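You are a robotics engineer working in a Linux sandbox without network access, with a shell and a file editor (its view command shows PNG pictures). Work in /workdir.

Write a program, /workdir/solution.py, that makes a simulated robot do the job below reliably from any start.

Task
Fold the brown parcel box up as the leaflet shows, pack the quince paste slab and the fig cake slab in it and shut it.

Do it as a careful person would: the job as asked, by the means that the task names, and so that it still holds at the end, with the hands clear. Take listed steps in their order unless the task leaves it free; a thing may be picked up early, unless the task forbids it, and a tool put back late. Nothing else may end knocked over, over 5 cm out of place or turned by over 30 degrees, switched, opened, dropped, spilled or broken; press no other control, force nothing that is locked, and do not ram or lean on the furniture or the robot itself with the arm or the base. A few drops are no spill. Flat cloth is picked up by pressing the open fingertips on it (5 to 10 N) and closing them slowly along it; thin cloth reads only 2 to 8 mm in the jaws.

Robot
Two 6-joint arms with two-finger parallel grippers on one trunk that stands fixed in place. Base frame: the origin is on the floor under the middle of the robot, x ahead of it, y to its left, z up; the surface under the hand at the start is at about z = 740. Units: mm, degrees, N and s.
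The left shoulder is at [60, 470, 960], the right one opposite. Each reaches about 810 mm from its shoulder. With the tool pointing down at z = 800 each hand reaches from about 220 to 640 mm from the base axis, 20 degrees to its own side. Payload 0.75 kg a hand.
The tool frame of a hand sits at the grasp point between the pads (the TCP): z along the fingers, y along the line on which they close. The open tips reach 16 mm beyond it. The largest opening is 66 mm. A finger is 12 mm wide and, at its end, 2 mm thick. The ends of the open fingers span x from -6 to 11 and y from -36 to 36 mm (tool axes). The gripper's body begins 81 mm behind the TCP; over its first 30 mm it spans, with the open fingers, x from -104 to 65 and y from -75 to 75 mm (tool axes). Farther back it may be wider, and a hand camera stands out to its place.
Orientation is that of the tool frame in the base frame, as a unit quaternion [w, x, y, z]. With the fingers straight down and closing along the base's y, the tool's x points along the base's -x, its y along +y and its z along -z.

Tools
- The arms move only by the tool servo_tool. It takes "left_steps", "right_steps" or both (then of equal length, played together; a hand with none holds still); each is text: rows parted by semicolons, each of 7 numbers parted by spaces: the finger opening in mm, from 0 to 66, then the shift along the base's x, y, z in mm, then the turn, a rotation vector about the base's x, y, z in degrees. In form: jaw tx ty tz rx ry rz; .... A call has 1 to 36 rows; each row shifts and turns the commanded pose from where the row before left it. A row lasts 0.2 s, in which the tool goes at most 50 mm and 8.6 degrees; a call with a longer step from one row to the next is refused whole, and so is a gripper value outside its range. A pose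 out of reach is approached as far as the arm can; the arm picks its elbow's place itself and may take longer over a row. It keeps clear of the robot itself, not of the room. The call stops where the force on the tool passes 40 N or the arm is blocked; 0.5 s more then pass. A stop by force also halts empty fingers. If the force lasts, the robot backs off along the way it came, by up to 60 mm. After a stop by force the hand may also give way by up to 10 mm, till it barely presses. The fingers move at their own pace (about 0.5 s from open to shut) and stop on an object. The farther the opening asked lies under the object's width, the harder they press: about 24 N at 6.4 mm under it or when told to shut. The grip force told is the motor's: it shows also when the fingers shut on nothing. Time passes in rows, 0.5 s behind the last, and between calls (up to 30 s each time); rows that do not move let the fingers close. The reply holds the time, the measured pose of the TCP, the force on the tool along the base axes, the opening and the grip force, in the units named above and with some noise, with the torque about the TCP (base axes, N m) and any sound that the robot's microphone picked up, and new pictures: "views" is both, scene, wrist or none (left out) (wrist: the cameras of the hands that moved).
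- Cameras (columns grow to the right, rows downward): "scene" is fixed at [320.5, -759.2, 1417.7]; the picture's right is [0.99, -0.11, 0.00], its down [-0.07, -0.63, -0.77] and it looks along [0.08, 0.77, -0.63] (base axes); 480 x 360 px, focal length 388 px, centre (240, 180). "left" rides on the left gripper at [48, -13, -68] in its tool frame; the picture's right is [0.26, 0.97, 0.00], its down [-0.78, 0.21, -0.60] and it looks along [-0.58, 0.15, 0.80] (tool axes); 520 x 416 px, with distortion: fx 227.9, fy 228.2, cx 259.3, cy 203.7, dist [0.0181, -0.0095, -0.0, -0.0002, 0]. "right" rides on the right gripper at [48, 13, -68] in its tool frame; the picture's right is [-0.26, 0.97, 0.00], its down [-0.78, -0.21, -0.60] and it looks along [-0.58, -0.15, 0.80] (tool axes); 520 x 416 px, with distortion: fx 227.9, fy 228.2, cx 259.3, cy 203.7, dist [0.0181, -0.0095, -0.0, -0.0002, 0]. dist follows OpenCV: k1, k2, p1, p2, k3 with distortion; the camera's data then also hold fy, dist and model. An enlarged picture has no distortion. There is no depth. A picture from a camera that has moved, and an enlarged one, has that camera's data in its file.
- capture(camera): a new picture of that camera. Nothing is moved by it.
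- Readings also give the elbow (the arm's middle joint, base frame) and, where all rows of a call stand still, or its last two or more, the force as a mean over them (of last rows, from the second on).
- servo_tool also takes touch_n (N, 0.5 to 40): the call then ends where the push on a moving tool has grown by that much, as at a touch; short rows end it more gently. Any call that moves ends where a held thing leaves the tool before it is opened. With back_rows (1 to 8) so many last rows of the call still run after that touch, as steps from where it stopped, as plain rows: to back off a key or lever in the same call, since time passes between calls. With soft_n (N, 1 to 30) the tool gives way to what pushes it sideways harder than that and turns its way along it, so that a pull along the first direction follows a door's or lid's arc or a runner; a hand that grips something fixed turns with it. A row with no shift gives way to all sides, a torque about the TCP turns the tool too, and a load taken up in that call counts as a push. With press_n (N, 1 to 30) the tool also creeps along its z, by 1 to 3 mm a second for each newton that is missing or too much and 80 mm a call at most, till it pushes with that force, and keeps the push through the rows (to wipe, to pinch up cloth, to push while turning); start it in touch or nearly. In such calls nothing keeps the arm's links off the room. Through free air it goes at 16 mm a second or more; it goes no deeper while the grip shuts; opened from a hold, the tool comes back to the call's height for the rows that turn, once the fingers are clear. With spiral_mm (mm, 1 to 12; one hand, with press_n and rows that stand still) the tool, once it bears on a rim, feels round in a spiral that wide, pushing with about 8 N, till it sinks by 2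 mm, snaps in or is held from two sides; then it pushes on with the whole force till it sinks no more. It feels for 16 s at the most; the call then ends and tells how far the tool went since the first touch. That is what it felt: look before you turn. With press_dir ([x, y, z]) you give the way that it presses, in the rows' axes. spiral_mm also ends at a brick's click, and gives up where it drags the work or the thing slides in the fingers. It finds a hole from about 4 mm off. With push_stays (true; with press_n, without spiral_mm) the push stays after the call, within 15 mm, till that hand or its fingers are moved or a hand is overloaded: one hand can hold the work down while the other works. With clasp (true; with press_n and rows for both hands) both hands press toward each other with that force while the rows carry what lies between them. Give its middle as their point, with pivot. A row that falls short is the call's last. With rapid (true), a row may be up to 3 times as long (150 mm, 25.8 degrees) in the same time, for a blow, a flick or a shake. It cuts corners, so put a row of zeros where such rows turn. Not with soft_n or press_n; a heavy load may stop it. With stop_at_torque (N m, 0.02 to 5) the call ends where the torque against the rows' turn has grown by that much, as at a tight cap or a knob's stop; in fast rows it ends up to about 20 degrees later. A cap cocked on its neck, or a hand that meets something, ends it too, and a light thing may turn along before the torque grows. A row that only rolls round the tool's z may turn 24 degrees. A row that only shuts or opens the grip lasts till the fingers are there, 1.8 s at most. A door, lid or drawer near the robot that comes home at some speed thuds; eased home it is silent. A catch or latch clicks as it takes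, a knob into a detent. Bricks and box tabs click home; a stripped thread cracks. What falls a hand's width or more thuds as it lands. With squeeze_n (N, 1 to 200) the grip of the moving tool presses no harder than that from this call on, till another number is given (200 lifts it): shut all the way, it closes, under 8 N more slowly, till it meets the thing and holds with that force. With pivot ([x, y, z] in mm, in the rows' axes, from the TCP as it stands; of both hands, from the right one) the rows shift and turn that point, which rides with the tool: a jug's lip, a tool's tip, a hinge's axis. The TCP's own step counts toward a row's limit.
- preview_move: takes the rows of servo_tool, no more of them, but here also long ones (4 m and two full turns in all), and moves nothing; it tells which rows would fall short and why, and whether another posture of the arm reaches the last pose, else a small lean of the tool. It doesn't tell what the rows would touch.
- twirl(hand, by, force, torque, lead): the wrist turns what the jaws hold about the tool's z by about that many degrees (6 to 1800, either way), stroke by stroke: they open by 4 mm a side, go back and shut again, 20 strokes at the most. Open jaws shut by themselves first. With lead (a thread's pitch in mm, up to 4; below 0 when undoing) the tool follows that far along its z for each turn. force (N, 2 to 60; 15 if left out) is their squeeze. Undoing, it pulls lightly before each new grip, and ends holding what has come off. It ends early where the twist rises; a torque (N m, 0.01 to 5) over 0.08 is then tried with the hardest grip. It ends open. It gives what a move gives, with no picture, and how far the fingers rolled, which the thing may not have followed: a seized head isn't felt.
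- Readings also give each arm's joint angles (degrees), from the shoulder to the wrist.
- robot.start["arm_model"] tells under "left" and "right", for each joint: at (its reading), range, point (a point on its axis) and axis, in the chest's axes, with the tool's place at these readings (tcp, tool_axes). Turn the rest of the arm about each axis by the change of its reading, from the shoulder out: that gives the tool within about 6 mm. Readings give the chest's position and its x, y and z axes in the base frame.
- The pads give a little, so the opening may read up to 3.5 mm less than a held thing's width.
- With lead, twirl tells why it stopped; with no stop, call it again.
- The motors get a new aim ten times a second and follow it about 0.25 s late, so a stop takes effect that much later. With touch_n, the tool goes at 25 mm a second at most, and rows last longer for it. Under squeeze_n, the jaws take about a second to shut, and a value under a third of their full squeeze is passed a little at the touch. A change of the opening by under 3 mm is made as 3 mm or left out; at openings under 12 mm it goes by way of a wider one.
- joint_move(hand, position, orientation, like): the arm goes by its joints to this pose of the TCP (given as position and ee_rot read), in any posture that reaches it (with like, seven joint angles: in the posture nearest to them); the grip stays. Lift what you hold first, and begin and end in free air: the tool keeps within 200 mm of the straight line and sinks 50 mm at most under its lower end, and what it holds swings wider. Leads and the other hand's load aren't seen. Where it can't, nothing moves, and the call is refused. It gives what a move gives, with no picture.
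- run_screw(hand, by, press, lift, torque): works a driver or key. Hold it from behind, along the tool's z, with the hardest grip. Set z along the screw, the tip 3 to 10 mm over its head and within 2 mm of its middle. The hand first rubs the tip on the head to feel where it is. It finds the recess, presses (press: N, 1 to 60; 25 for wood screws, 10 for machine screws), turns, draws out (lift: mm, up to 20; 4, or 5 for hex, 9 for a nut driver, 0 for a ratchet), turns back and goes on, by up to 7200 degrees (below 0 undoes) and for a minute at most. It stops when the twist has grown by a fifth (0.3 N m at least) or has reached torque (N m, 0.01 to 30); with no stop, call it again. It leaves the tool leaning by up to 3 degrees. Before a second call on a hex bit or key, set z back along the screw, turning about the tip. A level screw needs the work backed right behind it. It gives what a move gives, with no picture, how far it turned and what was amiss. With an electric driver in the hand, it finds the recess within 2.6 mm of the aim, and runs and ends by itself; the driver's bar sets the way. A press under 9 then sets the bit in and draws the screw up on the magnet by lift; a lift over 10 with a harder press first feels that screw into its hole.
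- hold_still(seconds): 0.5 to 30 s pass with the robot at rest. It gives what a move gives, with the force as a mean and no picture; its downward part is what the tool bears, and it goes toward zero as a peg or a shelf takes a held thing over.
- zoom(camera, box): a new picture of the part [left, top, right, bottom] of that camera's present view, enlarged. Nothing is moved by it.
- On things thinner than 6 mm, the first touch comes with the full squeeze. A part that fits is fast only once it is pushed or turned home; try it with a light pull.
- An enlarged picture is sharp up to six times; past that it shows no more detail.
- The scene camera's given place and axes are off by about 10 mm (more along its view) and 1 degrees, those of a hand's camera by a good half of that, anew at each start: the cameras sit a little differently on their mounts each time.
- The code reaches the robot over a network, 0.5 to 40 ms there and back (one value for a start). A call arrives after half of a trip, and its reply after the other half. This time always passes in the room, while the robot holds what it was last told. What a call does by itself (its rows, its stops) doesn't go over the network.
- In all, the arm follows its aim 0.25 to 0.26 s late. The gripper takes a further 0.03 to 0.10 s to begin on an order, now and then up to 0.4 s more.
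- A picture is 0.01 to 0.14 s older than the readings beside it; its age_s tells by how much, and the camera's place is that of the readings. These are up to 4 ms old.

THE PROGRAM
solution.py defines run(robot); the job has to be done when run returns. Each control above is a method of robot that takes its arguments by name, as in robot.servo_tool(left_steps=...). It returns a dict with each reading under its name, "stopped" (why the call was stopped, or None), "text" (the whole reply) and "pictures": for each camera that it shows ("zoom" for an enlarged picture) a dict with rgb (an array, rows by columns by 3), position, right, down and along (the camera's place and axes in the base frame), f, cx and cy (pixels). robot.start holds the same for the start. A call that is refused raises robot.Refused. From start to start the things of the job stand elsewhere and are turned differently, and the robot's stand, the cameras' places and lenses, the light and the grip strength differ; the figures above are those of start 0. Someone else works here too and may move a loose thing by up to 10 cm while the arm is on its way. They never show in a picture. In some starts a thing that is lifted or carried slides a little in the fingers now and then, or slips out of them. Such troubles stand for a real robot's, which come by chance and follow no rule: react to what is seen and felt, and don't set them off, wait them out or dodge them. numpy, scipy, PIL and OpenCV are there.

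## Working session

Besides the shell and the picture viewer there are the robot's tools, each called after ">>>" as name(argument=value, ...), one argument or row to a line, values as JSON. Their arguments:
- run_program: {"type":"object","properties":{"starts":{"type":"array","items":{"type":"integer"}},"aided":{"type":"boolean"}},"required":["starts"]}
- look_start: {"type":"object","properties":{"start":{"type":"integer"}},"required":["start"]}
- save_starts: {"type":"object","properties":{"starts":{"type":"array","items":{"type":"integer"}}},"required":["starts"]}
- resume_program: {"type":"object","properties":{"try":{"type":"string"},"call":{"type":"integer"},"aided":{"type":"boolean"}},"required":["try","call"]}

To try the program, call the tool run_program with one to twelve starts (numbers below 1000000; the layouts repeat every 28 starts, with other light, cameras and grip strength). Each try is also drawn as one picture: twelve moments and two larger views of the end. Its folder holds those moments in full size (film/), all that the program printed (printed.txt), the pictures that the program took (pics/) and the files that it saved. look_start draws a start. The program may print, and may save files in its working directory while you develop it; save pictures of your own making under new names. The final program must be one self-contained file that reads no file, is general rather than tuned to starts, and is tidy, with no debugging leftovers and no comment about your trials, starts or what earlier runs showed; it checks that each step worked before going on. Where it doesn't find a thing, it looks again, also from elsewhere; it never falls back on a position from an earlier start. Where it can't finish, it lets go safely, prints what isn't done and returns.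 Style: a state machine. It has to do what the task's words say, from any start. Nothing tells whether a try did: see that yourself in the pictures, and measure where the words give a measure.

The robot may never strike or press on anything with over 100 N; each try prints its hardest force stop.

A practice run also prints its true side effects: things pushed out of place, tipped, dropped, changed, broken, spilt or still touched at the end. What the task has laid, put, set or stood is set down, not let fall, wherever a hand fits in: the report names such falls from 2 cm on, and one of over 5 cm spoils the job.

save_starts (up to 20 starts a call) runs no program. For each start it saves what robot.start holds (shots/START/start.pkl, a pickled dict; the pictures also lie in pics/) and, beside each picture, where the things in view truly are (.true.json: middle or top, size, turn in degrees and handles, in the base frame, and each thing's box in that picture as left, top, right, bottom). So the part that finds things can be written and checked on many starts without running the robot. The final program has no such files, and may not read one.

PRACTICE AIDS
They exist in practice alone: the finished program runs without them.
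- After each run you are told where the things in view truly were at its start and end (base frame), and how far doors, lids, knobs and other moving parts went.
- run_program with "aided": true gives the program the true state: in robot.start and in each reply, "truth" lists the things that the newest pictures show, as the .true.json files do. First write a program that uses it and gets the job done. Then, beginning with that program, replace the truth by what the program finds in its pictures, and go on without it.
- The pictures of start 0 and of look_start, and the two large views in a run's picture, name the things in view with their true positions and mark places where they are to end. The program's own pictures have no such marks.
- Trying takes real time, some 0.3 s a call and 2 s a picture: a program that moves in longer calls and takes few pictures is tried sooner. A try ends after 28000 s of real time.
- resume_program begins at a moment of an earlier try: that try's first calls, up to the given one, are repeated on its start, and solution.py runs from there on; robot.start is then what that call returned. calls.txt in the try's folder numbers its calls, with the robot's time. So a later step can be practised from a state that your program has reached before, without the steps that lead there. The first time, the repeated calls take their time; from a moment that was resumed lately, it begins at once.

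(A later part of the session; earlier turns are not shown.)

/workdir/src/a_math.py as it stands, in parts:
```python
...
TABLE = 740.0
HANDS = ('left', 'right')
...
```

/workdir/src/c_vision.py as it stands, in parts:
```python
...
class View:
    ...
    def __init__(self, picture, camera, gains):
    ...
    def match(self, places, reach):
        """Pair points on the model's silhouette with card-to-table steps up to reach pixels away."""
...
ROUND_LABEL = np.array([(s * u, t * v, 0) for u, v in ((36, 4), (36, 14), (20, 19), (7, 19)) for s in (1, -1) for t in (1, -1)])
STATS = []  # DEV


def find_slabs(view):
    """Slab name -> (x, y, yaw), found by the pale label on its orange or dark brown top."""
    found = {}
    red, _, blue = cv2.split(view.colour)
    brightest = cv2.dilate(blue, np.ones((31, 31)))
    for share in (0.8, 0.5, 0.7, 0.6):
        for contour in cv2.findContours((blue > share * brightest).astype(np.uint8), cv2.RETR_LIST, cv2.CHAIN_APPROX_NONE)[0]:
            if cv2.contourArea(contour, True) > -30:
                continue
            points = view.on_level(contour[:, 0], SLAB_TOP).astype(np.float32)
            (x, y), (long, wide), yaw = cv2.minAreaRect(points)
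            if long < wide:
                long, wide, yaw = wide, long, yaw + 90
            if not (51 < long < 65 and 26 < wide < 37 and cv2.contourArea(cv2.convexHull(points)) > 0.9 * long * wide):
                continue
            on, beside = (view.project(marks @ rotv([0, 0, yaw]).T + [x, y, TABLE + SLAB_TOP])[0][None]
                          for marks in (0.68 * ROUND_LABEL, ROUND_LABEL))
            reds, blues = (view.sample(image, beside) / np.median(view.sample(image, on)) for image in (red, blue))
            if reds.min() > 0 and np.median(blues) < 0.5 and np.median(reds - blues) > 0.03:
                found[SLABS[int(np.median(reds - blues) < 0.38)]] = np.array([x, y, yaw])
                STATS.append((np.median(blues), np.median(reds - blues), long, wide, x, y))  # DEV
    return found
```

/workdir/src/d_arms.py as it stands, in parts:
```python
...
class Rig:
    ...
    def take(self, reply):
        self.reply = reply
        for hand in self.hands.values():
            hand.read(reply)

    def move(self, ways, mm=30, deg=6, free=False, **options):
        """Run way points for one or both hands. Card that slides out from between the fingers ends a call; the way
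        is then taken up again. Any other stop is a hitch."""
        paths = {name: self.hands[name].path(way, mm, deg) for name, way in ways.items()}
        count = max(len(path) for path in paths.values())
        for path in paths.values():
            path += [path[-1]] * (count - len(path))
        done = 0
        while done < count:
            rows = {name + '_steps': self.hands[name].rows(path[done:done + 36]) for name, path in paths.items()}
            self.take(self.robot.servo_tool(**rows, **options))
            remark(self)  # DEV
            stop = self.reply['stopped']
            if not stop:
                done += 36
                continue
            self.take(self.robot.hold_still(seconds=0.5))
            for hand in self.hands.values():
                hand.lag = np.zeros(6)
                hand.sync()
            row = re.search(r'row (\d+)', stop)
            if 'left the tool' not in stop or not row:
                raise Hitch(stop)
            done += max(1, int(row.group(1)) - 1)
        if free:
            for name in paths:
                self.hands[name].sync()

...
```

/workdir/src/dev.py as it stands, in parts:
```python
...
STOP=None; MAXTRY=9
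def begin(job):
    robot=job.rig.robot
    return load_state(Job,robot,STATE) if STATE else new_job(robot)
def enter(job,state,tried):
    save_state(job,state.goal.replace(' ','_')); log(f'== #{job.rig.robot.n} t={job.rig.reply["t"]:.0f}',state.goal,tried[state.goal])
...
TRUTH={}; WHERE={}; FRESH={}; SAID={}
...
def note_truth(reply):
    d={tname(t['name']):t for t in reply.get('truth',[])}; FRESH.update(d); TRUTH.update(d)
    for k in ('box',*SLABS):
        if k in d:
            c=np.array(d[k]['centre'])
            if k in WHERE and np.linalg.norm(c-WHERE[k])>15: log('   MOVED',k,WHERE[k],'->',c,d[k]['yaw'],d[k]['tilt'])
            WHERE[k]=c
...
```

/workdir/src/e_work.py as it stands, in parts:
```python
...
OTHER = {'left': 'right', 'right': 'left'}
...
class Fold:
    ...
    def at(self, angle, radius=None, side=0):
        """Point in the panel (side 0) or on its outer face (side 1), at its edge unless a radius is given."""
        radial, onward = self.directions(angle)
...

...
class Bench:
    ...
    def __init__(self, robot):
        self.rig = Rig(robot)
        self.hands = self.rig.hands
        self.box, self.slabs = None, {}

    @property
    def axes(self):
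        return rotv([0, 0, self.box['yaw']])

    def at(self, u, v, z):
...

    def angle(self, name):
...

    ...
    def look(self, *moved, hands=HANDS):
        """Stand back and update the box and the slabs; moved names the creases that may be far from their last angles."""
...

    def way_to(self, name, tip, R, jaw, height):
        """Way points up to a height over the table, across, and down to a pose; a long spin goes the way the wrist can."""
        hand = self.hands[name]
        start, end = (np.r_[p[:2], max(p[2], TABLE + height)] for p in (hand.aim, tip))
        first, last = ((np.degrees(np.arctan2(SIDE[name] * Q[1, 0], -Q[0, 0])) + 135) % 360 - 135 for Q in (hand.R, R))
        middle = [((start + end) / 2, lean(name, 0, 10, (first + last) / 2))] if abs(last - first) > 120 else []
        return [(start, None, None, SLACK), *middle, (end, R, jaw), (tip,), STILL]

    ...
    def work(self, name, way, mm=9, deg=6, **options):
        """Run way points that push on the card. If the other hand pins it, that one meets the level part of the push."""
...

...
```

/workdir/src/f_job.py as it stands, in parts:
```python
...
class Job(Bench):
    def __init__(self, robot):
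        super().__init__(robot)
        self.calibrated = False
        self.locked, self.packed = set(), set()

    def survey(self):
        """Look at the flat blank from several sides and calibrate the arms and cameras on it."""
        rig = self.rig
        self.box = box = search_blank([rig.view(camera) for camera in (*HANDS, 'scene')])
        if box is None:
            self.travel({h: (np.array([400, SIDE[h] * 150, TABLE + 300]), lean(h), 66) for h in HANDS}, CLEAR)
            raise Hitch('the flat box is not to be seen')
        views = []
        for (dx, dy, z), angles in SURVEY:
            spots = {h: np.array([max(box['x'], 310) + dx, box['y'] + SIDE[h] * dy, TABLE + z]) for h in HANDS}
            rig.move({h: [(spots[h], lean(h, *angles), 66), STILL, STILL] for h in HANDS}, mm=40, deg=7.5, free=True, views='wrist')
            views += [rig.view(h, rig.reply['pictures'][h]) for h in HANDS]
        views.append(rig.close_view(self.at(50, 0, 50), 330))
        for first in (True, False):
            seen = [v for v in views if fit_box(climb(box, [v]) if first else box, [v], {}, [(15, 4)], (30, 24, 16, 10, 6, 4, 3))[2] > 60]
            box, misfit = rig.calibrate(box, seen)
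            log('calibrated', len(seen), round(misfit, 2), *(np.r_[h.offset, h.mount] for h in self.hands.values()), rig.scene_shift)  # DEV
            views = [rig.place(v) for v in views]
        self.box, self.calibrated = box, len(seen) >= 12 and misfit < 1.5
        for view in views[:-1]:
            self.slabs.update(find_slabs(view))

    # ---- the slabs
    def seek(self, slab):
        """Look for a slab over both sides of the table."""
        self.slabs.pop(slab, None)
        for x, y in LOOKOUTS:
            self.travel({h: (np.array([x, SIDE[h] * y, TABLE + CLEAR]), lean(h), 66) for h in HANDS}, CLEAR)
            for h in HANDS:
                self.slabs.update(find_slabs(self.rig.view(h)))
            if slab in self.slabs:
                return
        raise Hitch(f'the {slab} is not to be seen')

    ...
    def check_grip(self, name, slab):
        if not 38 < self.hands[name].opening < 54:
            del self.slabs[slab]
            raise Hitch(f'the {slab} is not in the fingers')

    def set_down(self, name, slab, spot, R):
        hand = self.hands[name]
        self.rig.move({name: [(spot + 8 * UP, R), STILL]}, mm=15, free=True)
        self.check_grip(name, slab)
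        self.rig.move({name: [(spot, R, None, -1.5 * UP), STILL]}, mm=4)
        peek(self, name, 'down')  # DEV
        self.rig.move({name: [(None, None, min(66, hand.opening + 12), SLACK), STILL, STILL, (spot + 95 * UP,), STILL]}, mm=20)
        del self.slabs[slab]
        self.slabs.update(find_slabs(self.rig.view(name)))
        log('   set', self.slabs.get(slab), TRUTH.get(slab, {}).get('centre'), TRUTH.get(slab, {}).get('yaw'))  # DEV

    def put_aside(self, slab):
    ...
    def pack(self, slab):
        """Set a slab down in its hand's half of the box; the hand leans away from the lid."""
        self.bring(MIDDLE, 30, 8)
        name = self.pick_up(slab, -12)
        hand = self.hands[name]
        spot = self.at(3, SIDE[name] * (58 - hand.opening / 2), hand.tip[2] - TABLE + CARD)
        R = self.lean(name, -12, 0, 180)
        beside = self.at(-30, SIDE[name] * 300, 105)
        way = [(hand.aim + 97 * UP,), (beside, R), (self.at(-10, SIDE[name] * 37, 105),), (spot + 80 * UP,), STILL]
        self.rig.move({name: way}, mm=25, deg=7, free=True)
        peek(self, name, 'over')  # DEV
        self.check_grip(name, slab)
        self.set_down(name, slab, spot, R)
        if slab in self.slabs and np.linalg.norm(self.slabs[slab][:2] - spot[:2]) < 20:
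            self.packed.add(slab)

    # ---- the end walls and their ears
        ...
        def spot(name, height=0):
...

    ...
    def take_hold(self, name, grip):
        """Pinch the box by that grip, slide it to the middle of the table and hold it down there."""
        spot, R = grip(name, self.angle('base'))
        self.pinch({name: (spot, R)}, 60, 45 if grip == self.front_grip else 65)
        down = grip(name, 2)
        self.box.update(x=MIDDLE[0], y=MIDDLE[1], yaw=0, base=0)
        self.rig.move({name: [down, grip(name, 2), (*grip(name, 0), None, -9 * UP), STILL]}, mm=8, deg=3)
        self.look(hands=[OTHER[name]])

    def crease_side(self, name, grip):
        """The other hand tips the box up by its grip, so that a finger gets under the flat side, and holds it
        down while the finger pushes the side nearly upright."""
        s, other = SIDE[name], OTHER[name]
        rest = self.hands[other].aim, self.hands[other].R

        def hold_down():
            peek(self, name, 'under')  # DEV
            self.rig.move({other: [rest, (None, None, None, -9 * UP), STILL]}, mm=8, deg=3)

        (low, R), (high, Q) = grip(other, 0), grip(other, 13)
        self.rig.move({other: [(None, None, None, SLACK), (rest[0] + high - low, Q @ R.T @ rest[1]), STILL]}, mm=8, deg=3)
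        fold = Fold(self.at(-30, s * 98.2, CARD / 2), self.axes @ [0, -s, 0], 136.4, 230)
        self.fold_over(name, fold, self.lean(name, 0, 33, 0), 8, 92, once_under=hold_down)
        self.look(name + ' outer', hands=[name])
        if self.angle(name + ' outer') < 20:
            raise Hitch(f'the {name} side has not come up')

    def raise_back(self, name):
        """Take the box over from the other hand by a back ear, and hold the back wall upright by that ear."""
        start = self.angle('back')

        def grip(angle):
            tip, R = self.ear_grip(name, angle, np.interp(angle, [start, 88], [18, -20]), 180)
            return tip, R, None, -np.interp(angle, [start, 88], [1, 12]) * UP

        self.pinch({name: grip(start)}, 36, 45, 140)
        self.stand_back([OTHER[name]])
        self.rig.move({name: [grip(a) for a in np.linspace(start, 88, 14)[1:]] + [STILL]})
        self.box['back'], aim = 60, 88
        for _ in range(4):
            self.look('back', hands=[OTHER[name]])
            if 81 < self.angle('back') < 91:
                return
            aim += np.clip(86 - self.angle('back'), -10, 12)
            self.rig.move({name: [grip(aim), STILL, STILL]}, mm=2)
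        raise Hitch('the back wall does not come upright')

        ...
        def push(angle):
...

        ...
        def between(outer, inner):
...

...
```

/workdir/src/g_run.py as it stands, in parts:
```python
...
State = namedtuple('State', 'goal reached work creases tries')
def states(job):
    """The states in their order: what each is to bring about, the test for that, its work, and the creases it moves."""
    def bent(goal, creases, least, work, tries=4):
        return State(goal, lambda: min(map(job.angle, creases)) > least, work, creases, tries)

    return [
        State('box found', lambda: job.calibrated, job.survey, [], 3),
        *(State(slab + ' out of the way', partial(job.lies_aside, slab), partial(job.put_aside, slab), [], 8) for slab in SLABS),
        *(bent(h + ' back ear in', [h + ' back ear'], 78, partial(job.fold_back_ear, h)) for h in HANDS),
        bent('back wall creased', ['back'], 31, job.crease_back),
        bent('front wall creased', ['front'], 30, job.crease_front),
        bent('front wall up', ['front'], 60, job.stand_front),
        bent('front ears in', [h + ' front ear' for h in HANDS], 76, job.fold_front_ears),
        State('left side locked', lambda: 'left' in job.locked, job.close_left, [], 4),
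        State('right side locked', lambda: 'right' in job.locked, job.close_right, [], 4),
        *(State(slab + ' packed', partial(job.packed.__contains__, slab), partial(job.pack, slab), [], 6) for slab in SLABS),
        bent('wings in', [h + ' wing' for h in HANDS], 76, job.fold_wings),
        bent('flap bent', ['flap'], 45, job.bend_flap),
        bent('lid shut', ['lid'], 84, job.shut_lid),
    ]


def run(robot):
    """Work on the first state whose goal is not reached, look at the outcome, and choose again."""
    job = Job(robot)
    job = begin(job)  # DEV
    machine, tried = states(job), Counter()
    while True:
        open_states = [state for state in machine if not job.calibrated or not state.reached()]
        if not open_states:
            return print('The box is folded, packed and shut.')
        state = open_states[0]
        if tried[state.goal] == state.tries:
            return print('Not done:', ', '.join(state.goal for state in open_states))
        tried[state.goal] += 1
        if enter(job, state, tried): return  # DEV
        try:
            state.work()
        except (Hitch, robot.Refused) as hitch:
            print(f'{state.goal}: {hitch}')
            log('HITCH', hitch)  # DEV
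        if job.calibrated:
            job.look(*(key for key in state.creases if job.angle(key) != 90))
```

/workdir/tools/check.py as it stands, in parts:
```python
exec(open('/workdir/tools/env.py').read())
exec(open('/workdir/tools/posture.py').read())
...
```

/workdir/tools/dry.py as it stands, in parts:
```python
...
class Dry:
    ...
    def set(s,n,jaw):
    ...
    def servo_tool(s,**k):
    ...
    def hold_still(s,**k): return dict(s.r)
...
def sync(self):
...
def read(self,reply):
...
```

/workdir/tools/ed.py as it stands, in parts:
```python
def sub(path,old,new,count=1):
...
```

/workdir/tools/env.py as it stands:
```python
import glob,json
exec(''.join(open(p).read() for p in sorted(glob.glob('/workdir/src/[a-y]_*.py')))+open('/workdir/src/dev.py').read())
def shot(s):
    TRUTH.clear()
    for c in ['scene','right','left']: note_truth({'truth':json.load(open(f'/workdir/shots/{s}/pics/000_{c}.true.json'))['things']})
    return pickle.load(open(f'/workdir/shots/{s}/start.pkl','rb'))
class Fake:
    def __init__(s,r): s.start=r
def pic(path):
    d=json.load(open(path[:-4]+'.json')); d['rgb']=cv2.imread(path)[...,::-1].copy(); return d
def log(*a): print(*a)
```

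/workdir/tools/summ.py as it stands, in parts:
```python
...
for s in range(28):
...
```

```bash
cd /workdir && python3 - <<'E'
exec(open('tools/ed.py').read())
sub('/workdir/tools/env.py','TRUTH.clear()','TRUTH.clear(); WHERE.clear()')
sub('c_vision.py','STATS = []  # DEV\n','')
sub('c_vision.py','                STATS.append((np.median(blues), np.median(reds - blues), long, wide, x, y))  # DEV\n','')
sub('c_vision.py','< 0.38)]','< 0.35)]')
between('d_arms.py','            self.take(self.robot.hold_still(seconds=0.5))','            row = re.search','''            self.take(self.robot.hold_still(seconds=0.5))
            for name, hand in self.hands.items():
                if name not in paths and hand.push.any():
                    paths[name] = [(hand.aim, hand.R, hand.jaw, hand.push)] * count
                hand.lag = np.zeros(6)
                hand.sync()
''')
sub('d_arms.py','''            for name in paths:
                self.hands[name].sync()''','''            for name in ways:
                self.hands[name].sync()''')
sub('e_work.py','''        self.box, self.slabs = None, {}
''','''        self.box, self.slabs = None, {}
        self.calibrated, self.locked, self.packed = False, set(), set()
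''')
sub('f_job.py','''    def __init__(self, robot):
        super().__init__(robot)
        self.calibrated = False
        self.locked, self.packed = set(), set()

''','')
sub('e_work.py','''            for view in views[:-1]:
                self.slabs.update(find_slabs(view))
''','''            self.note_slabs(views[:-1])
''')
sub('e_work.py','''    def way_to(''','''    def note_slabs(self, views):
        for view in views:
            for slab, place in find_slabs(view).items():
                u, v, _ = self.axes.T @ (np.r_[place[:2], TABLE] - self.at(0, 0, 0))
                self.slabs[slab] = place
                if len(self.locked) == 2 and abs(u) < 55 and abs(v) < 90:
                    self.packed.add(slab)
                else:
                    self.packed.discard(slab)

    def way_to(''')
sub('f_job.py','''        for view in views[:-1]:
            self.slabs.update(find_slabs(view))
''','''        self.note_slabs(views[:-1])
''')
sub('f_job.py','''            for h in HANDS:
                self.slabs.update(find_slabs(self.rig.view(h)))
''','''            self.note_slabs([self.rig.view(h) for h in HANDS])
''')
sub('f_job.py','''        del self.slabs[slab]
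        self.slabs.update(find_slabs(self.rig.view(name)))
''','''        self.slabs[slab] = np.r_[spot[:2], self.slabs[slab][2]]
''')
sub('f_job.py','''        log('   set', self.slabs.get(slab), TRUTH.get(slab, {}).get('centre'), TRUTH.get(slab, {}).get('yaw'))  # DEV
''','')
sub('f_job.py','''        if slab in self.slabs and np.linalg.norm(self.slabs[slab][:2] - spot[:2]) < 20:
            self.packed.add(slab)
''','''        self.packed.add(slab)
''')
sub('f_job.py','''        self.look(hands=[OTHER[name]])

''','''        rest = self.angle('front')
        self.look('front', hands=[OTHER[name]])
        self.box['front'] = rest

''')
sub('f_job.py','''        self.look(name + ' outer', hands=[name])
''','''        self.look(name + ' outer', 'front', hands=[name])
''')
sub('f_job.py',"self.look('back', hands=[OTHER[name]])","self.look('back', 'front', hands=[OTHER[name]])")
sub('f_job.py',"self.box['back'], aim = 60, 88","self.box.update(back=60, front=70)\n        aim = 88")
between('g_run.py','def run(robot):',None,'''def attempt(purpose, work):
    try:
        work()
    except Hitch as hitch:
        print(f'{purpose}: {hitch}')
        log('HITCH', hitch)  # DEV
        return False
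    return True


def run(robot):
    """Work on the first state whose goal is not reached, stand back to look at the outcome, and choose again."""
    job = Job(robot)
    job = begin(job)  # DEV
    machine, tried = states(job), Counter()
    while ahead := [state for state in machine if not (job.calibrated and state.reached())]:
        state = ahead[0]
        tried[state.goal] += 1
        if tried[state.goal] > state.tries:
            break
        if enter(job, state, tried): return print('DEV STOP', state.goal)  # DEV
        attempt(state.goal, state.work)
        review = partial(job.look, *state.creases)
        if job.calibrated and not any(attempt('standing back', review) for _ in range(3)):
            break
    print('Not done: ' + ', '.join(state.goal for state in ahead) if ahead else 'The box is folded, packed and shut.')
''')
sub('g_run.py','''    def bent(goal, creases, least, work, tries=4):
        return State(goal, lambda: min(map(job.angle, creases)) > least, work, creases, tries)
''','''    def bent(goal, crease, least, work):
        return State(goal, lambda: job.angle(crease) > least, work, [crease], 4)

    def crimped(goal, tab, work):
        return State(goal, lambda: all(job.angle(f'{h} {tab}') > 76 for h in HANDS), work, [], 4)
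''')
sub('g_run.py',"[h + ' back ear'], 78","h + ' back ear', 78")
for k in ('back','front','front','flap','lid'): sub('g_run.py',f"['{k}']",f"'{k}'")
sub('g_run.py',"bent('front ears in', [h + ' front ear' for h in HANDS], 76,","crimped('front ears in', 'front ear',")
sub('g_run.py',"bent('wings in', [h + ' wing' for h in HANDS], 76,","crimped('wings in', 'wing',")
sub('d_arms.py','''            self.take(self.robot.servo_tool(**rows, **options))
''','''            self.take(self.robot.servo_tool(**rows, **options))
''')
sub('dev.py',"log('   MOVED',k,WHERE[k],'->',c,","log('   MOVED',k[:3],WHERE[k].astype(int),c.astype(int),")
open('tools/summ.py','w').write('''"""summ.py RUN -> one block per start; summ.py RUN START 'goal' -> that state's log"""
import sys,glob,re
run=sys.argv[1]
if len(sys.argv)>2:
    on=False
    for l in open(f'/workdir/runs/{run}_start{sys.argv[2]}/log.txt'):
        if l.startswith('=='): on=any(g in l for g in sys.argv[3:])
        if on: print(re.sub(r'\\. ',' ',re.sub(r'\\[ +','[',re.sub(r'(?<=\\S) +',' ',l.rstrip()))).replace('.]',']')[:200])
    sys.exit()
for d in sorted(glob.glob(f'/workdir/runs/{run}_start*'),key=lambda d:int(d.split('start')[1])):
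    blocks=re.split(r'^== ',open(d+'/log.txt').read(),flags=re.M)[1:]; out=[]
    for b in blocks:
        m=re.match(r'#(\\d+) t=\\d+ (.*) (\\d+)\\n',b); goal=m.group(2); tag=''.join(w[0] for w in goal.split())[:4]
        key={'lbei':'lbe','rbei':'rbe','bwc':'back','fwc':'front','fwu':'front','fb':'flap','ls':'lid','fei':'rfe','wi':'rw'}.get(tag)
        v=re.findall(r'look.* %s=([-\\d]+)\\.\\d(?:/([-\\d]+))?'%key,b) if key else []
        s=tag+(':'+'/'.join(v[-1]) if v else '')
        if 'locked' in goal: s+=':'+','.join(re.findall(r'tilt (\\d+)',b)[-1:])
        for h in re.findall(r'HITCH (.*)',b): s+=f' <#{m.group(1)} {h[:70]}>'
        for h in re.findall(r'NOTE(#.*)',b):
            if 'click' not in h and 'left the tool' not in h and 'passed its limit' not in h: s+=f' ({h[:70]})'
        if 'REACH' in b: s+=' REACH'
        out.append(s)
    print(d.split('start')[1]+':',' '.join(out))
''')
E
python3 tools/build.py MAXTRY=2 && python3 tools/dry.py 0
```

```text
DEV STOP quince paste slab packed
0 4061 rows 271 calls
```

>>> run_program(
  starts=[1,2,3,4,5,6],
  aided=true,
)

```text
start 1: the program ran to its end; ended at 807 s after 447 calls; force stops 0; side effects: none; picture: runs/096_start1/film.png
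truly, at the start (base frame, mm): brown parcel box middle [334.0, -54.0, 741.0], turned -87.0 degrees; quince paste slab middle [351.0, 340.0, 750.0], turned 29.0 degrees; brown parcel box inside top [338.0, -53.0, 743.0], turned -87.0 degrees; fig cake slab middle [490.0, -339.0, 750.0], turned -94.0 degrees; brown parcel box right wall top middle [343.0, -220.0, 741.0], turned to 0.0 degrees (shut 90.0, open 0.0); brown parcel box right outer wall middle [341.0, -185.0, 741.0], turned to -0.0 degrees (shut 90.0, open 0.0); brown parcel box right inner wall middle [345.0, -256.0, 741.0], turned to 0.0 degrees (shut 90.0, open 0.0); brown parcel box right back ear middle [428.0, -169.0, 741.0], turned to 0.0 degrees (shut 90.0, open 0.0); brown parcel box right front ear middle [253.0, -178.0, 741.0], turned to -0.0 degrees (shut 90.0, open 0.0); brown parcel box left front ear middle [240.0, 61.0, 741.0], turned to -0.0 degrees (shut 90.0, open 0.0); brown parcel box left wall top middle [325.0, 113.0, 741.0], turned to 0.0 degrees (shut 90.0, open 0.0); brown parcel box left inner wall middle [323.0, 148.0, 741.0], turned to 0.0 degrees (shut 90.0, open 0.0); brown parcel box left outer wall middle [327.0, 77.0, 741.0], turned to -0.0 degrees (shut 90.0, open 0.0); brown parcel box right lid wing middle [516.0, -155.0, 741.0], turned to 0.0 degrees (shut 90.0, open 0.0); brown parcel box back wall middle [423.0, -49.0, 741.0], turned to -0.0 degrees (shut 90.0, open 0.0); brown parcel box front wall middle [245.0, -58.0, 741.0], turned to 0.0 degrees (shut 90.0, open 0.0)
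truly, at the end (base frame, mm): brown parcel box middle [349.0, -114.0, 741.0], turned -93.0 degrees; quince paste slab middle [350.0, -80.0, 753.0], turned -4.0 degrees; brown parcel box inside top [353.0, -115.0, 743.0], turned -93.0 degrees; fig cake slab middle [348.0, -150.0, 753.0], turned -4.0 degrees; brown parcel box right lid wing middle [375.0, -202.0, 861.0], turned to 92.6 degrees (shut 90.0, open 0.0); brown parcel box left lid wing middle [383.0, -34.0, 861.0], turned to 102.9 degrees (shut 90.0, open 0.0); brown parcel box tuck flap middle [375.0, -116.0, 930.0], turned to 60.3 degrees (shut 90.0, open 0.0); brown parcel box right wall top middle [344.0, -209.0, 807.0], turned to 81.9 degrees (shut 90.0, open 0.0); brown parcel box left wall top middle [353.0, -19.0, 807.0], turned to 82.2 degrees (shut 90.0, open 0.0); brown parcel box lid middle [403.0, -117.0, 861.0], turned to 1.3 degrees (shut 90.0, open 0.0); brown parcel box right outer wall middle [344.0, -213.0, 774.0], turned to 89.6 degrees (shut 90.0, open 0.0); brown parcel box right inner wall middle [345.0, -206.0, 775.0], turned to 97.4 degrees (shut 90.0, open 0.0); brown parcel box left outer wall middle [353.0, -16.0, 774.0], turned to 89.6 degrees (shut 90.0, open 0.0); brown parcel box left front ear middle [321.0, -18.0, 773.0], turned to 90.0 degrees (shut 90.0, open 0.0); brown parcel box left inner wall middle [353.0, -23.0, 775.0], turned to 97.1 degrees (shut 90.0, open 0.0); brown parcel box right back ear middle [375.0, -211.0, 772.0], turned to 89.5 degrees (shut 90.0, open 0.0)
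truly, parts that move: brown parcel box right wall top turns from 90 (shut) to 0 (open) degrees: 0 at the start, 0 to 98.5 on the way, 81.9 at the end; brown parcel box right outer wall turns from 90 (shut) to 0 (open) degrees: -0 at the start, -3.2 to 90.4 on the way, 89.6 at the end; brown parcel box right inner wall turns from 90 (shut) to 0 (open) degrees: 0 at the start, 0 to 109.4 on the way, 97.4 at the end; brown parcel box right back ear turns from 90 (shut) to 0 (open) degrees: 0 at the start, 0 to 172 on the way, 89.5 at the end; brown parcel box right front ear turns from 90 (shut) to 0 (open) degrees: -0 at the start, -13.5 to 172 on the way, 89.5 at the end; brown parcel box left front ear turns from 90 (shut) to 0 (open) degrees: -0 at the start, -13.5 to 172 on the way, 90 at the end; brown parcel box left wall top turns from 90 (shut) to 0 (open) degrees: 0 at the start, 0 to 98.1 on the way, 82.2 at the end; brown parcel box left inner wall turns from 90 (shut) to 0 (open) degrees: 0 at the start, 0 to 108.3 on the way, 97.1 at the end
flap bent: the box does not slide into place
lid shut: the box does not slide into place
lid shut: the box does not slide into place
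DEV STOP lid shut

start 2: the program ran to its end; ended at 731 s after 406 calls; force stops 0; side effects: none; picture: runs/096_start2/film.png
truly, at the start (base frame, mm): brown parcel box middle [335.0, 85.0, 741.0], turned -80.0 degrees; quince paste slab middle [418.0, 397.0, 750.0], turned -151.0 degrees; brown parcel box inside top [339.0, 85.0, 743.0], turned -80.0 degrees; fig cake slab middle [507.0, -219.0, 750.0], turned -39.0 degrees; brown parcel box right wall top middle [363.0, -80.0, 741.0], turned to 0.0 degrees (shut 90.0, open 0.0); brown parcel box right inner wall middle [369.0, -114.0, 741.0], turned to 0.0 degrees (shut 90.0, open 0.0); brown parcel box right outer wall middle [357.0, -44.0, 741.0], turned to -0.0 degrees (shut 90.0, open 0.0); brown parcel box right front ear middle [269.0, -48.0, 741.0], turned to -0.0 degrees (shut 90.0, open 0.0); brown parcel box right back ear middle [442.0, -19.0, 741.0], turned to 0.0 degrees (shut 90.0, open 0.0); brown parcel box left back ear middle [401.0, 218.0, 741.0], turned to 0.0 degrees (shut 90.0, open 0.0); brown parcel box left outer wall middle [312.0, 214.0, 741.0], turned to -0.0 degrees (shut 90.0, open 0.0); brown parcel box left wall top middle [306.0, 249.0, 741.0], turned to 0.0 degrees (shut 90.0, open 0.0); brown parcel box left inner wall middle [300.0, 284.0, 741.0], turned to 0.0 degrees (shut 90.0, open 0.0); brown parcel box left lid wing middle [490.0, 224.0, 741.0], turned to 0.0 degrees (shut 90.0, open 0.0); brown parcel box back wall middle [423.0, 100.0, 741.0], turned to -0.0 degrees (shut 90.0, open 0.0); brown parcel box left front ear middle [228.0, 188.0, 741.0], turned to -0.0 degrees (shut 90.0, open 0.0)
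truly, at the end (base frame, mm): brown parcel box middle [338.0, -115.0, 741.0], turned -90.0 degrees; quince paste slab middle [342.0, -82.0, 753.0], turned 180.0 degrees; brown parcel box inside top [342.0, -115.0, 743.0], turned -90.0 degrees; fig cake slab middle [337.0, -152.0, 753.0], turned -1.0 degrees; brown parcel box left lid wing middle [374.0, -33.0, 862.0], turned to 103.1 degrees (shut 90.0, open 0.0); brown parcel box right lid wing middle [372.0, -202.0, 862.0], turned to 89.2 degrees (shut 90.0, open 0.0); brown parcel box tuck flap middle [372.0, -115.0, 931.0], turned to 61.1 degrees (shut 90.0, open 0.0); brown parcel box left wall top middle [339.0, -20.0, 807.0], turned to 82.9 degrees (shut 90.0, open 0.0); brown parcel box right wall top middle [338.0, -210.0, 807.0], turned to 82.1 degrees (shut 90.0, open 0.0); brown parcel box left outer wall middle [339.0, -16.0, 774.0], turned to 89.6 degrees (shut 90.0, open 0.0); brown parcel box lid middle [397.0, -115.0, 861.0], turned to -0.1 degrees (shut 90.0, open 0.0); brown parcel box left inner wall middle [339.0, -23.0, 775.0], turned to 96.4 degrees (shut 90.0, open 0.0); brown parcel box left back ear middle [370.0, -20.0, 773.0], turned to 89.5 degrees (shut 90.0, open 0.0); brown parcel box right outer wall middle [338.0, -213.0, 774.0], turned to 89.6 degrees (shut 90.0, open 0.0); brown parcel box right front ear middle [306.0, -210.0, 773.0], turned to 89.5 degrees (shut 90.0, open 0.0); brown parcel box right inner wall middle [338.0, -206.0, 775.0], turned to 97.2 degrees (shut 90.0, open 0.0)
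truly, parts that move: brown parcel box right wall top turns from 90 (shut) to 0 (open) degrees: 0 at the start, 0 to 99 on the way, 82.1 at the end; brown parcel box right inner wall turns from 90 (shut) to 0 (open) degrees: 0 at the start, 0 to 108.1 on the way, 97.2 at the end; brown parcel box right outer wall turns from 90 (shut) to 0 (open) degrees: -0 at the start, -2.4 to 90.4 on the way, 89.6 at the end; brown parcel box right front ear turns from 90 (shut) to 0 (open) degrees: -0 at the start, -13.4 to 172 on the way, 89.5 at the end; brown parcel box right back ear turns from 90 (shut) to 0 (open) degrees: 0 at the start, 0 to 172 on the way, 89.5 at the end; brown parcel box left back ear turns from 90 (shut) to 0 (open) degrees: 0 at the start, 0 to 172 on the way, 89.5 at the end; brown parcel box left outer wall turns from 90 (shut) to 0 (open) degrees: -0 at the start, -0 to 90.4 on the way, 89.6 at the end; brown parcel box left wall top turns from 90 (shut) to 0 (open) degrees: 0 at the start, 0 to 98.1 on the way, 82.9 at the end
flap bent: the fingers have missed the card
DEV STOP flap bent

start 3: the program ran to its end; ended at 157 s after 98 calls; force stops 0; side effects: none; picture: runs/096_start3/film.png
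truly, at the start (base frame, mm): brown parcel box middle [338.0, -7.0, 741.0], turned -56.0 degrees; quince paste slab middle [312.0, 343.0, 750.0], turned 80.0 degrees; brown parcel box inside top [342.0, -5.0, 743.0], turned -56.0 degrees; fig cake slab middle [529.0, -360.0, 750.0], turned -68.0 degrees; brown parcel box right front ear middle [331.0, -156.0, 741.0], turned to -0.0 degrees (shut 90.0, open 0.0); brown parcel box right outer wall middle [411.0, -116.0, 741.0], turned to -0.0 degrees (shut 90.0, open 0.0); brown parcel box front wall middle [264.0, -56.0, 741.0], turned to 0.0 degrees (shut 90.0, open 0.0); brown parcel box right wall top middle [430.0, -146.0, 741.0], turned to 0.0 degrees (shut 90.0, open 0.0); brown parcel box right inner wall middle [450.0, -176.0, 741.0], turned to 0.0 degrees (shut 90.0, open 0.0); brown parcel box left outer wall middle [266.0, 102.0, 741.0], turned to -0.0 degrees (shut 90.0, open 0.0); brown parcel box left wall top middle [246.0, 132.0, 741.0], turned to 0.0 degrees (shut 90.0, open 0.0); brown parcel box right back ear middle [478.0, -59.0, 741.0], turned to 0.0 degrees (shut 90.0, open 0.0); brown parcel box left inner wall middle [227.0, 161.0, 741.0], turned to 0.0 degrees (shut 90.0, open 0.0); brown parcel box left back ear middle [345.0, 141.0, 741.0], turned to 0.0 degrees (shut 90.0, open 0.0); brown parcel box left front ear middle [199.0, 45.0, 741.0], turned to -0.0 degrees (shut 90.0, open 0.0); brown parcel box back wall middle [413.0, 42.0, 741.0], turned to -0.0 degrees (shut 90.0, open 0.0)
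truly, at the end (base frame, mm): brown parcel box middle [291.0, -6.0, 742.0], turned -87.0 degrees; quince paste slab middle [423.0, 408.0, 750.0], turned 80.0 degrees; brown parcel box inside top [295.0, -5.0, 743.0], turned -87.0 degrees; fig cake slab middle [414.0, -414.0, 750.0], turned -68.0 degrees; brown parcel box left inner wall middle [281.0, 196.0, 742.0], turned to -0.0 degrees (shut 90.0, open 0.0); brown parcel box right inner wall middle [302.0, -207.0, 742.0], turned to 0.0 degrees (shut 90.0, open 0.0); brown parcel box right wall top middle [300.0, -172.0, 742.0], turned to 0.1 degrees (shut 90.0, open 0.0); brown parcel box left wall top middle [283.0, 161.0, 742.0], turned to 0.1 degrees (shut 90.0, open 0.0); brown parcel box right outer wall middle [298.0, -136.0, 742.0], turned to -0.0 degrees (shut 90.0, open 0.0); brown parcel box left outer wall middle [285.0, 125.0, 742.0], turned to -0.0 degrees (shut 90.0, open 0.0); brown parcel box right front ear middle [210.0, -130.0, 742.0], turned to 0.0 degrees (shut 90.0, open 0.0); brown parcel box left front ear middle [198.0, 110.0, 742.0], turned to 0.0 degrees (shut 90.0, open 0.0); brown parcel box left back ear middle [373.0, 119.0, 742.0], turned to 0.0 degrees (shut 90.0, open 0.0); brown parcel box right back ear middle [385.0, -121.0, 742.0], turned to 0.0 degrees (shut 90.0, open 0.0); brown parcel box front wall middle [203.0, -10.0, 742.0], turned to 0.0 degrees (shut 90.0, open 0.0); brown parcel box left lid wing middle [462.0, 115.0, 742.0], turned to 0.0 degrees (shut 90.0, open 0.0)
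truly, parts that move: brown parcel box right front ear turns from 90 (shut) to 0 (open) degrees: -0 at the start, -0 to -0 on the way, 0 at the end; brown parcel box right outer wall turns from 90 (shut) to 0 (open) degrees: -0 at the start, -0 to -0 on the way, -0 at the end; brown parcel box front wall turns from 90 (shut) to 0 (open) degrees: 0 at the start, 0 to 0 on the way, 0 at the end; brown parcel box right wall top turns from 90 (shut) to 0 (open) degrees: 0 at the start, 0 to 0.1 on the way, 0.1 at the end; brown parcel box right inner wall turns from 90 (shut) to 0 (open) degrees: 0 at the start, 0 to 0 on the way, 0 at the end; brown parcel box left outer wall turns from 90 (shut) to 0 (open) degrees: -0 at the start, -0 to -0 on the way, -0 at the end; brown parcel box left wall top turns from 90 (shut) to 0 (open) degrees: 0 at the start, 0 to 0.1 on the way, 0.1 at the end; brown parcel box right back ear turns from 90 (shut) to 0 (open) degrees: 0 at the start, 0 to 0 on the way, 0 at the end
left back ear in: the box does not slide into place
left back ear in: the box does not slide into place
DEV STOP left back ear in

start 4: the program ran to its end; ended at 715 s after 403 calls; force stops 0; side effects: none; picture: runs/096_start4/film.png
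truly, at the start (base frame, mm): brown parcel box middle [288.0, 38.0, 741.0], turned -74.0 degrees; quince paste slab middle [460.0, 358.0, 750.0], turned -72.0 degrees; brown parcel box inside top [292.0, 39.0, 743.0], turned -74.0 degrees; fig cake slab middle [436.0, -198.0, 750.0], turned -145.0 degrees; brown parcel box right outer wall middle [323.0, -88.0, 741.0], turned to -0.0 degrees (shut 90.0, open 0.0); brown parcel box right front ear middle [236.0, -101.0, 741.0], turned to -0.0 degrees (shut 90.0, open 0.0); brown parcel box right wall top middle [333.0, -123.0, 741.0], turned to 0.0 degrees (shut 90.0, open 0.0); brown parcel box front wall middle [203.0, 15.0, 741.0], turned to 0.0 degrees (shut 90.0, open 0.0); brown parcel box right inner wall middle [343.0, -156.0, 741.0], turned to 0.0 degrees (shut 90.0, open 0.0); brown parcel box right back ear middle [405.0, -54.0, 741.0], turned to 0.0 degrees (shut 90.0, open 0.0); brown parcel box back wall middle [374.0, 62.0, 741.0], turned to -0.0 degrees (shut 90.0, open 0.0); brown parcel box right lid wing middle [488.0, -21.0, 741.0], turned to 0.0 degrees (shut 90.0, open 0.0); brown parcel box left front ear middle [172.0, 130.0, 741.0], turned to -0.0 degrees (shut 90.0, open 0.0); brown parcel box left lid wing middle [429.0, 193.0, 741.0], turned to 0.0 degrees (shut 90.0, open 0.0); brown parcel box left back ear middle [341.0, 177.0, 741.0], turned to 0.0 degrees (shut 90.0, open 0.0); brown parcel box left outer wall middle [253.0, 164.0, 741.0], turned to -0.0 degrees (shut 90.0, open 0.0)
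truly, at the end (base frame, mm): brown parcel box middle [344.0, -118.0, 741.0], turned -90.0 degrees; quince paste slab middle [345.0, -81.0, 753.0], turned -180.0 degrees; brown parcel box inside top [348.0, -118.0, 743.0], turned -90.0 degrees; fig cake slab middle [342.0, -154.0, 753.0], turned -2.0 degrees; brown parcel box right lid wing middle [374.0, -206.0, 861.0], turned to 88.8 degrees (shut 90.0, open 0.0); brown parcel box left lid wing middle [375.0, -37.0, 861.0], turned to 102.9 degrees (shut 90.0, open 0.0); brown parcel box tuck flap middle [371.0, -118.0, 930.0], turned to 60.2 degrees (shut 90.0, open 0.0); brown parcel box left wall top middle [343.0, -23.0, 807.0], turned to 82.2 degrees (shut 90.0, open 0.0); brown parcel box right wall top middle [344.0, -214.0, 807.0], turned to 80.9 degrees (shut 90.0, open 0.0); brown parcel box lid middle [398.0, -118.0, 861.0], turned to 1.5 degrees (shut 90.0, open 0.0); brown parcel box left outer wall middle [343.0, -20.0, 774.0], turned to 89.6 degrees (shut 90.0, open 0.0); brown parcel box left front ear middle [312.0, -24.0, 773.0], turned to 89.8 degrees (shut 90.0, open 0.0); brown parcel box left inner wall middle [343.0, -27.0, 775.0], turned to 97.1 degrees (shut 90.0, open 0.0); brown parcel box right outer wall middle [344.0, -217.0, 774.0], turned to 89.6 degrees (shut 90.0, open 0.0); brown parcel box right inner wall middle [344.0, -210.0, 776.0], turned to 98.4 degrees (shut 90.0, open 0.0); brown parcel box right front ear middle [312.0, -214.0, 773.0], turned to 89.5 degrees (shut 90.0, open 0.0)
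truly, parts that move: brown parcel box right outer wall turns from 90 (shut) to 0 (open) degrees: -0 at the start, -2.3 to 90.4 on the way, 89.6 at the end; brown parcel box right front ear turns from 90 (shut) to 0 (open) degrees: -0 at the start, -15.2 to 172 on the way, 89.5 at the end; brown parcel box right wall top turns from 90 (shut) to 0 (open) degrees: 0 at the start, 0 to 90.8 on the way, 80.9 at the end; brown parcel box front wall turns from 90 (shut) to 0 (open) degrees: 0 at the start, 0 to 142.5 on the way, 89.5 at the end; brown parcel box right inner wall turns from 90 (shut) to 0 (open) degrees: 0 at the start, 0 to 111.4 on the way, 98.4 at the end; brown parcel box right back ear turns from 90 (shut) to 0 (open) degrees: 0 at the start, 0 to 172 on the way, 89.5 at the end; brown parcel box back wall turns from 90 (shut) to 0 (open) degrees: -0 at the start, -0 to 92.4 on the way, 90.2 at the end; brown parcel box right lid wing turns from 90 (shut) to 0 (open) degrees: 0 at the start, -0.4 to 172 on the way, 88.8 at the end
flap bent: the fingers have missed the card
DEV STOP flap bent

start 5: the program ran to its end; ended at 273 s after 164 calls; force stops 1, the hardest at 44 N; side effects: none; picture: runs/096_start5/film.png
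truly, at the start (base frame, mm): brown parcel box middle [361.0, -56.0, 741.0], turned -80.0 degrees; quince paste slab middle [363.0, 244.0, 750.0], turned 140.0 degrees; brown parcel box inside top [365.0, -56.0, 743.0], turned -80.0 degrees; fig cake slab middle [427.0, -387.0, 750.0], turned 132.0 degrees; brown parcel box left outer wall middle [340.0, 73.0, 741.0], turned to -0.0 degrees (shut 90.0, open 0.0); brown parcel box left wall top middle [334.0, 108.0, 741.0], turned to 0.0 degrees (shut 90.0, open 0.0); brown parcel box left inner wall middle [328.0, 143.0, 741.0], turned to 0.0 degrees (shut 90.0, open 0.0); brown parcel box left back ear middle [428.0, 77.0, 741.0], turned to 0.0 degrees (shut 90.0, open 0.0); brown parcel box left front ear middle [255.0, 48.0, 741.0], turned to -0.0 degrees (shut 90.0, open 0.0); brown parcel box back wall middle [449.0, -42.0, 741.0], turned to -0.0 degrees (shut 90.0, open 0.0); brown parcel box left lid wing middle [517.0, 82.0, 741.0], turned to 0.0 degrees (shut 90.0, open 0.0); brown parcel box front wall middle [274.0, -71.0, 741.0], turned to 0.0 degrees (shut 90.0, open 0.0); brown parcel box right wall top middle [389.0, -221.0, 741.0], turned to 0.0 degrees (shut 90.0, open 0.0); brown parcel box right inner wall middle [395.0, -256.0, 741.0], turned to 0.0 degrees (shut 90.0, open 0.0); brown parcel box right outer wall middle [383.0, -185.0, 741.0], turned to -0.0 degrees (shut 90.0, open 0.0); brown parcel box right front ear middle [295.0, -189.0, 741.0], turned to -0.0 degrees (shut 90.0, open 0.0)
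truly, at the end (base frame, mm): brown parcel box middle [379.0, 1.0, 741.0], turned -91.0 degrees; quince paste slab middle [420.0, 411.0, 750.0], turned 140.0 degrees; brown parcel box inside top [383.0, 0.0, 743.0], turned -91.0 degrees; fig cake slab middle [427.0, -387.0, 750.0], turned 132.0 degrees; brown parcel box left back ear middle [447.0, 95.0, 780.0], turned to 89.5 degrees (shut 90.0, open 0.0); brown parcel box right back ear middle [445.0, -96.0, 780.0], turned to 89.0 degrees (shut 90.0, open 0.0); brown parcel box right inner wall middle [376.0, -202.0, 742.0], turned to -0.0 degrees (shut 90.0, open 0.0); brown parcel box left wall top middle [381.0, 167.0, 742.0], turned to 0.1 degrees (shut 90.0, open 0.0); brown parcel box left inner wall middle [381.0, 203.0, 742.0], turned to -0.0 degrees (shut 90.0, open 0.0); brown parcel box right wall top middle [377.0, -166.0, 742.0], turned to 0.0 degrees (shut 90.0, open 0.0); brown parcel box left outer wall middle [380.0, 132.0, 742.0], turned to 0.0 degrees (shut 90.0, open 0.0); brown parcel box right outer wall middle [377.0, -130.0, 742.0], turned to 0.2 degrees (shut 90.0, open 0.0); brown parcel box right lid wing middle [532.0, -112.0, 811.0], turned to 0.1 degrees (shut 90.0, open 0.0); brown parcel box left lid wing middle [535.0, 110.0, 811.0], turned to 0.1 degrees (shut 90.0, open 0.0); brown parcel box left front ear middle [293.0, 122.0, 742.0], turned to 0.6 degrees (shut 90.0, open 0.0); brown parcel box right front ear middle [290.0, -118.0, 742.0], turned to 0.0 degrees (shut 90.0, open 0.0)
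truly, parts that move: brown parcel box left outer wall turns from 90 (shut) to 0 (open) degrees: -0 at the start, -0 to 0.6 on the way, 0 at the end; brown parcel box left wall top turns from 90 (shut) to 0 (open) degrees: 0 at the start, 0 to 0.1 on the way, 0.1 at the end; brown parcel box left inner wall turns from 90 (shut) to 0 (open) degrees: 0 at the start, 0 to 0 on the way, -0 at the end; brown parcel box left back ear turns from 90 (shut) to 0 (open) degrees: 0 at the start, 0 to 172 on the way, 89.5 at the end; brown parcel box left front ear turns from 90 (shut) to 0 (open) degrees: -0 at the start, -0 to 0.6 on the way, 0.6 at the end; brown parcel box back wall turns from 90 (shut) to 0 (open) degrees: -0 at the start, -0 to 92.4 on the way, 35.5 at the end; brown parcel box left lid wing turns from 90 (shut) to 0 (open) degrees: 0 at the start, 0 to 0.1 on the way, 0.1 at the end; brown parcel box front wall turns from 90 (shut) to 0 (open) degrees: 0 at the start, 0 to 0.3 on the way, 0.2 at the end
front wall creased: stopped in row 6 (right hand): the force on the tool passed its limit at 44 N (the readings are from after the stop); the commanded pose is now the measured one
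DEV STOP front wall creased

start 6: the program ran to its end; ended at 812 s after 454 calls; force stops 1, the hardest at 40 N; side effects: none; picture: runs/096_start6/film.png
truly, at the start (base frame, mm): brown parcel box middle [361.0, 84.0, 741.0], turned -63.0 degrees; quince paste slab middle [330.0, 416.0, 750.0], turned 62.0 degrees; brown parcel box inside top [365.0, 86.0, 743.0], turned -63.0 degrees; fig cake slab middle [541.0, -249.0, 750.0], turned -46.0 degrees; brown parcel box left back ear middle [385.0, 231.0, 741.0], turned to 0.0 degrees (shut 90.0, open 0.0); brown parcel box right front ear middle [338.0, -62.0, 741.0], turned to -0.0 degrees (shut 90.0, open 0.0); brown parcel box left outer wall middle [301.0, 201.0, 741.0], turned to -0.0 degrees (shut 90.0, open 0.0); brown parcel box left wall top middle [285.0, 233.0, 741.0], turned to 0.0 degrees (shut 90.0, open 0.0); brown parcel box left inner wall middle [269.0, 264.0, 741.0], turned to 0.0 degrees (shut 90.0, open 0.0); brown parcel box right wall top middle [437.0, -64.0, 741.0], turned to 0.0 degrees (shut 90.0, open 0.0); brown parcel box right outer wall middle [421.0, -32.0, 741.0], turned to -0.0 degrees (shut 90.0, open 0.0); brown parcel box right inner wall middle [453.0, -96.0, 741.0], turned to 0.0 degrees (shut 90.0, open 0.0); brown parcel box left lid wing middle [468.0, 264.0, 741.0], turned to 0.0 degrees (shut 90.0, open 0.0); brown parcel box left front ear middle [228.0, 152.0, 741.0], turned to -0.0 degrees (shut 90.0, open 0.0); brown parcel box back wall middle [440.0, 125.0, 741.0], turned to -0.0 degrees (shut 90.0, open 0.0); brown parcel box front wall middle [282.0, 44.0, 741.0], turned to 0.0 degrees (shut 90.0, open 0.0)
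truly, at the end (base frame, mm): brown parcel box middle [330.0, -112.0, 741.0], turned -88.0 degrees; brown parcel box left wall top middle [326.0, -17.0, 807.0], turned to 83.1 degrees (shut 90.0, open 0.0); brown parcel box right wall top middle [334.0, -207.0, 807.0], turned to 82.6 degrees (shut 90.0, open 0.0); brown parcel box left lid wing middle [324.0, -30.0, 791.0], turned to 102.8 degrees (shut 90.0, open 0.0); brown parcel box right lid wing middle [331.0, -199.0, 790.0], turned to 89.9 degrees (shut 90.0, open 0.0); brown parcel box left outer wall middle [326.0, -13.0, 774.0], turned to 89.6 degrees (shut 90.0, open 0.0); brown parcel box left inner wall middle [327.0, -20.0, 775.0], turned to 96.2 degrees (shut 90.0, open 0.0); brown parcel box right outer wall middle [334.0, -210.0, 774.0], turned to 89.6 degrees (shut 90.0, open 0.0); brown parcel box right inner wall middle [334.0, -203.0, 775.0], turned to 96.7 degrees (shut 90.0, open 0.0); brown parcel box lid middle [331.0, -112.0, 814.0], turned to 80.7 degrees (shut 90.0, open 0.0); brown parcel box tuck flap middle [277.0, -114.0, 793.0], turned to 97.7 degrees (shut 90.0, open 0.0); brown parcel box back wall middle [386.0, -109.0, 774.0], turned to 91.2 degrees (shut 90.0, open 0.0); brown parcel box front wall middle [273.0, -114.0, 774.0], turned to 89.4 degrees (shut 90.0, open 0.0)
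truly, parts that move: brown parcel box left back ear turns from 90 (shut) to 0 (open) degrees: 0 at the start, 0 to 172 on the way, 89.5 at the end; brown parcel box right front ear turns from 90 (shut) to 0 (open) degrees: -0 at the start, -16.5 to 172 on the way, 89.5 at the end; brown parcel box left outer wall turns from 90 (shut) to 0 (open) degrees: -0 at the start, -7.8 to 90.4 on the way, 89.6 at the end; brown parcel box left wall top turns from 90 (shut) to 0 (open) degrees: 0 at the start, -4.3 to 97.9 on the way, 83.1 at the end; brown parcel box left inner wall turns from 90 (shut) to 0 (open) degrees: 0 at the start, -3.8 to 106.8 on the way, 96.2 at the end; brown parcel box right wall top turns from 90 (shut) to 0 (open) degrees: 0 at the start, 0 to 98.7 on the way, 82.6 at the end; brown parcel box right outer wall turns from 90 (shut) to 0 (open) degrees: -0 at the start, -3 to 90.4 on the way, 89.6 at the end; brown parcel box right inner wall turns from 90 (shut) to 0 (open) degrees: 0 at the start, 0 to 107.7 on the way, 96.7 at the end
left back ear in: the box does not slide into place
left side locked: the left side has not come up
lid shut: stopped in row 5 (right hand): the force on the tool passed its limit at 40 N (the readings are from after the stop); the commanded pose is now the measured one
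The box is folded, packed and shut.
```

```bash
cd /workdir; python3 tools/summ.py 096
```

```text
1: bf qpso fcso lbei:91/90 rbei:91/90 bwc:26/26 bwc:39/39 fwc:37/37 (#131  ["left hand out of reach, approached as far as the arm can=row 1) fwu:71/72 fei:90/89 lsl:6 rsl:6 qpsp fcsp wi:90/92 fb:35/60 fb:60/60 <#372 the box does not slide into place> ls:1/1 <#397 the box does not slide into place> ls <#422 the box does not slide into place> ls
2: bf fcso lbei lbei:91/90 rbei:92/90 bwc:26/26 bwc:39/39 fwc:36/35 (#141  ["left hand out of reach, approached as far as the arm can=row 1) fwu:71/72 fei:90/88 REACH lsl:6 rsl:6 qpsp fcsp wi:89/89 fb:40/61 fb:40/61 <#394 the fingers have missed the card> fb
3: bf qpso fcso lbei <#48 the box does not slide into place> lbei <#73 the box does not slide into place> lbei
4: bf fcso lbei:91/90 rbei rbei:89/89 bwc:26/26 bwc:39/39 fwc:37/37 (#141  ["left hand out of reach, approached as far as the arm can=row 1) fwu:72/72 fei:90/88 lsl:10 rsl:10 qpsp fcsp wi:90/89 fb:39/60 fb:39/60 <#391 the fingers have missed the card> fb
5: bf qpso lbei:90/89 rbei:91/90 bwc:-0/26 bwc:28/28 bwc:39/39 fwc fwc <#152 stopped in row 6 (right hand): the force on the tool passed its limit > fwc
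6: bf qpso fcso lbei <#48 the box does not slide into place> lbei:91/90 rbei:92/90 bwc:26/26 bwc:39/39 fwc:37/36 fwu:72/73 fei:90/89 lsl: <#205 the left side has not come up> lsl:6 rsl:6 qpsp fcsp wi:90/90 fb:64/61 ls:33/81 ls:106/80 <#438 stopped in row 5 (right hand): the force on the tool passed its limit >
```

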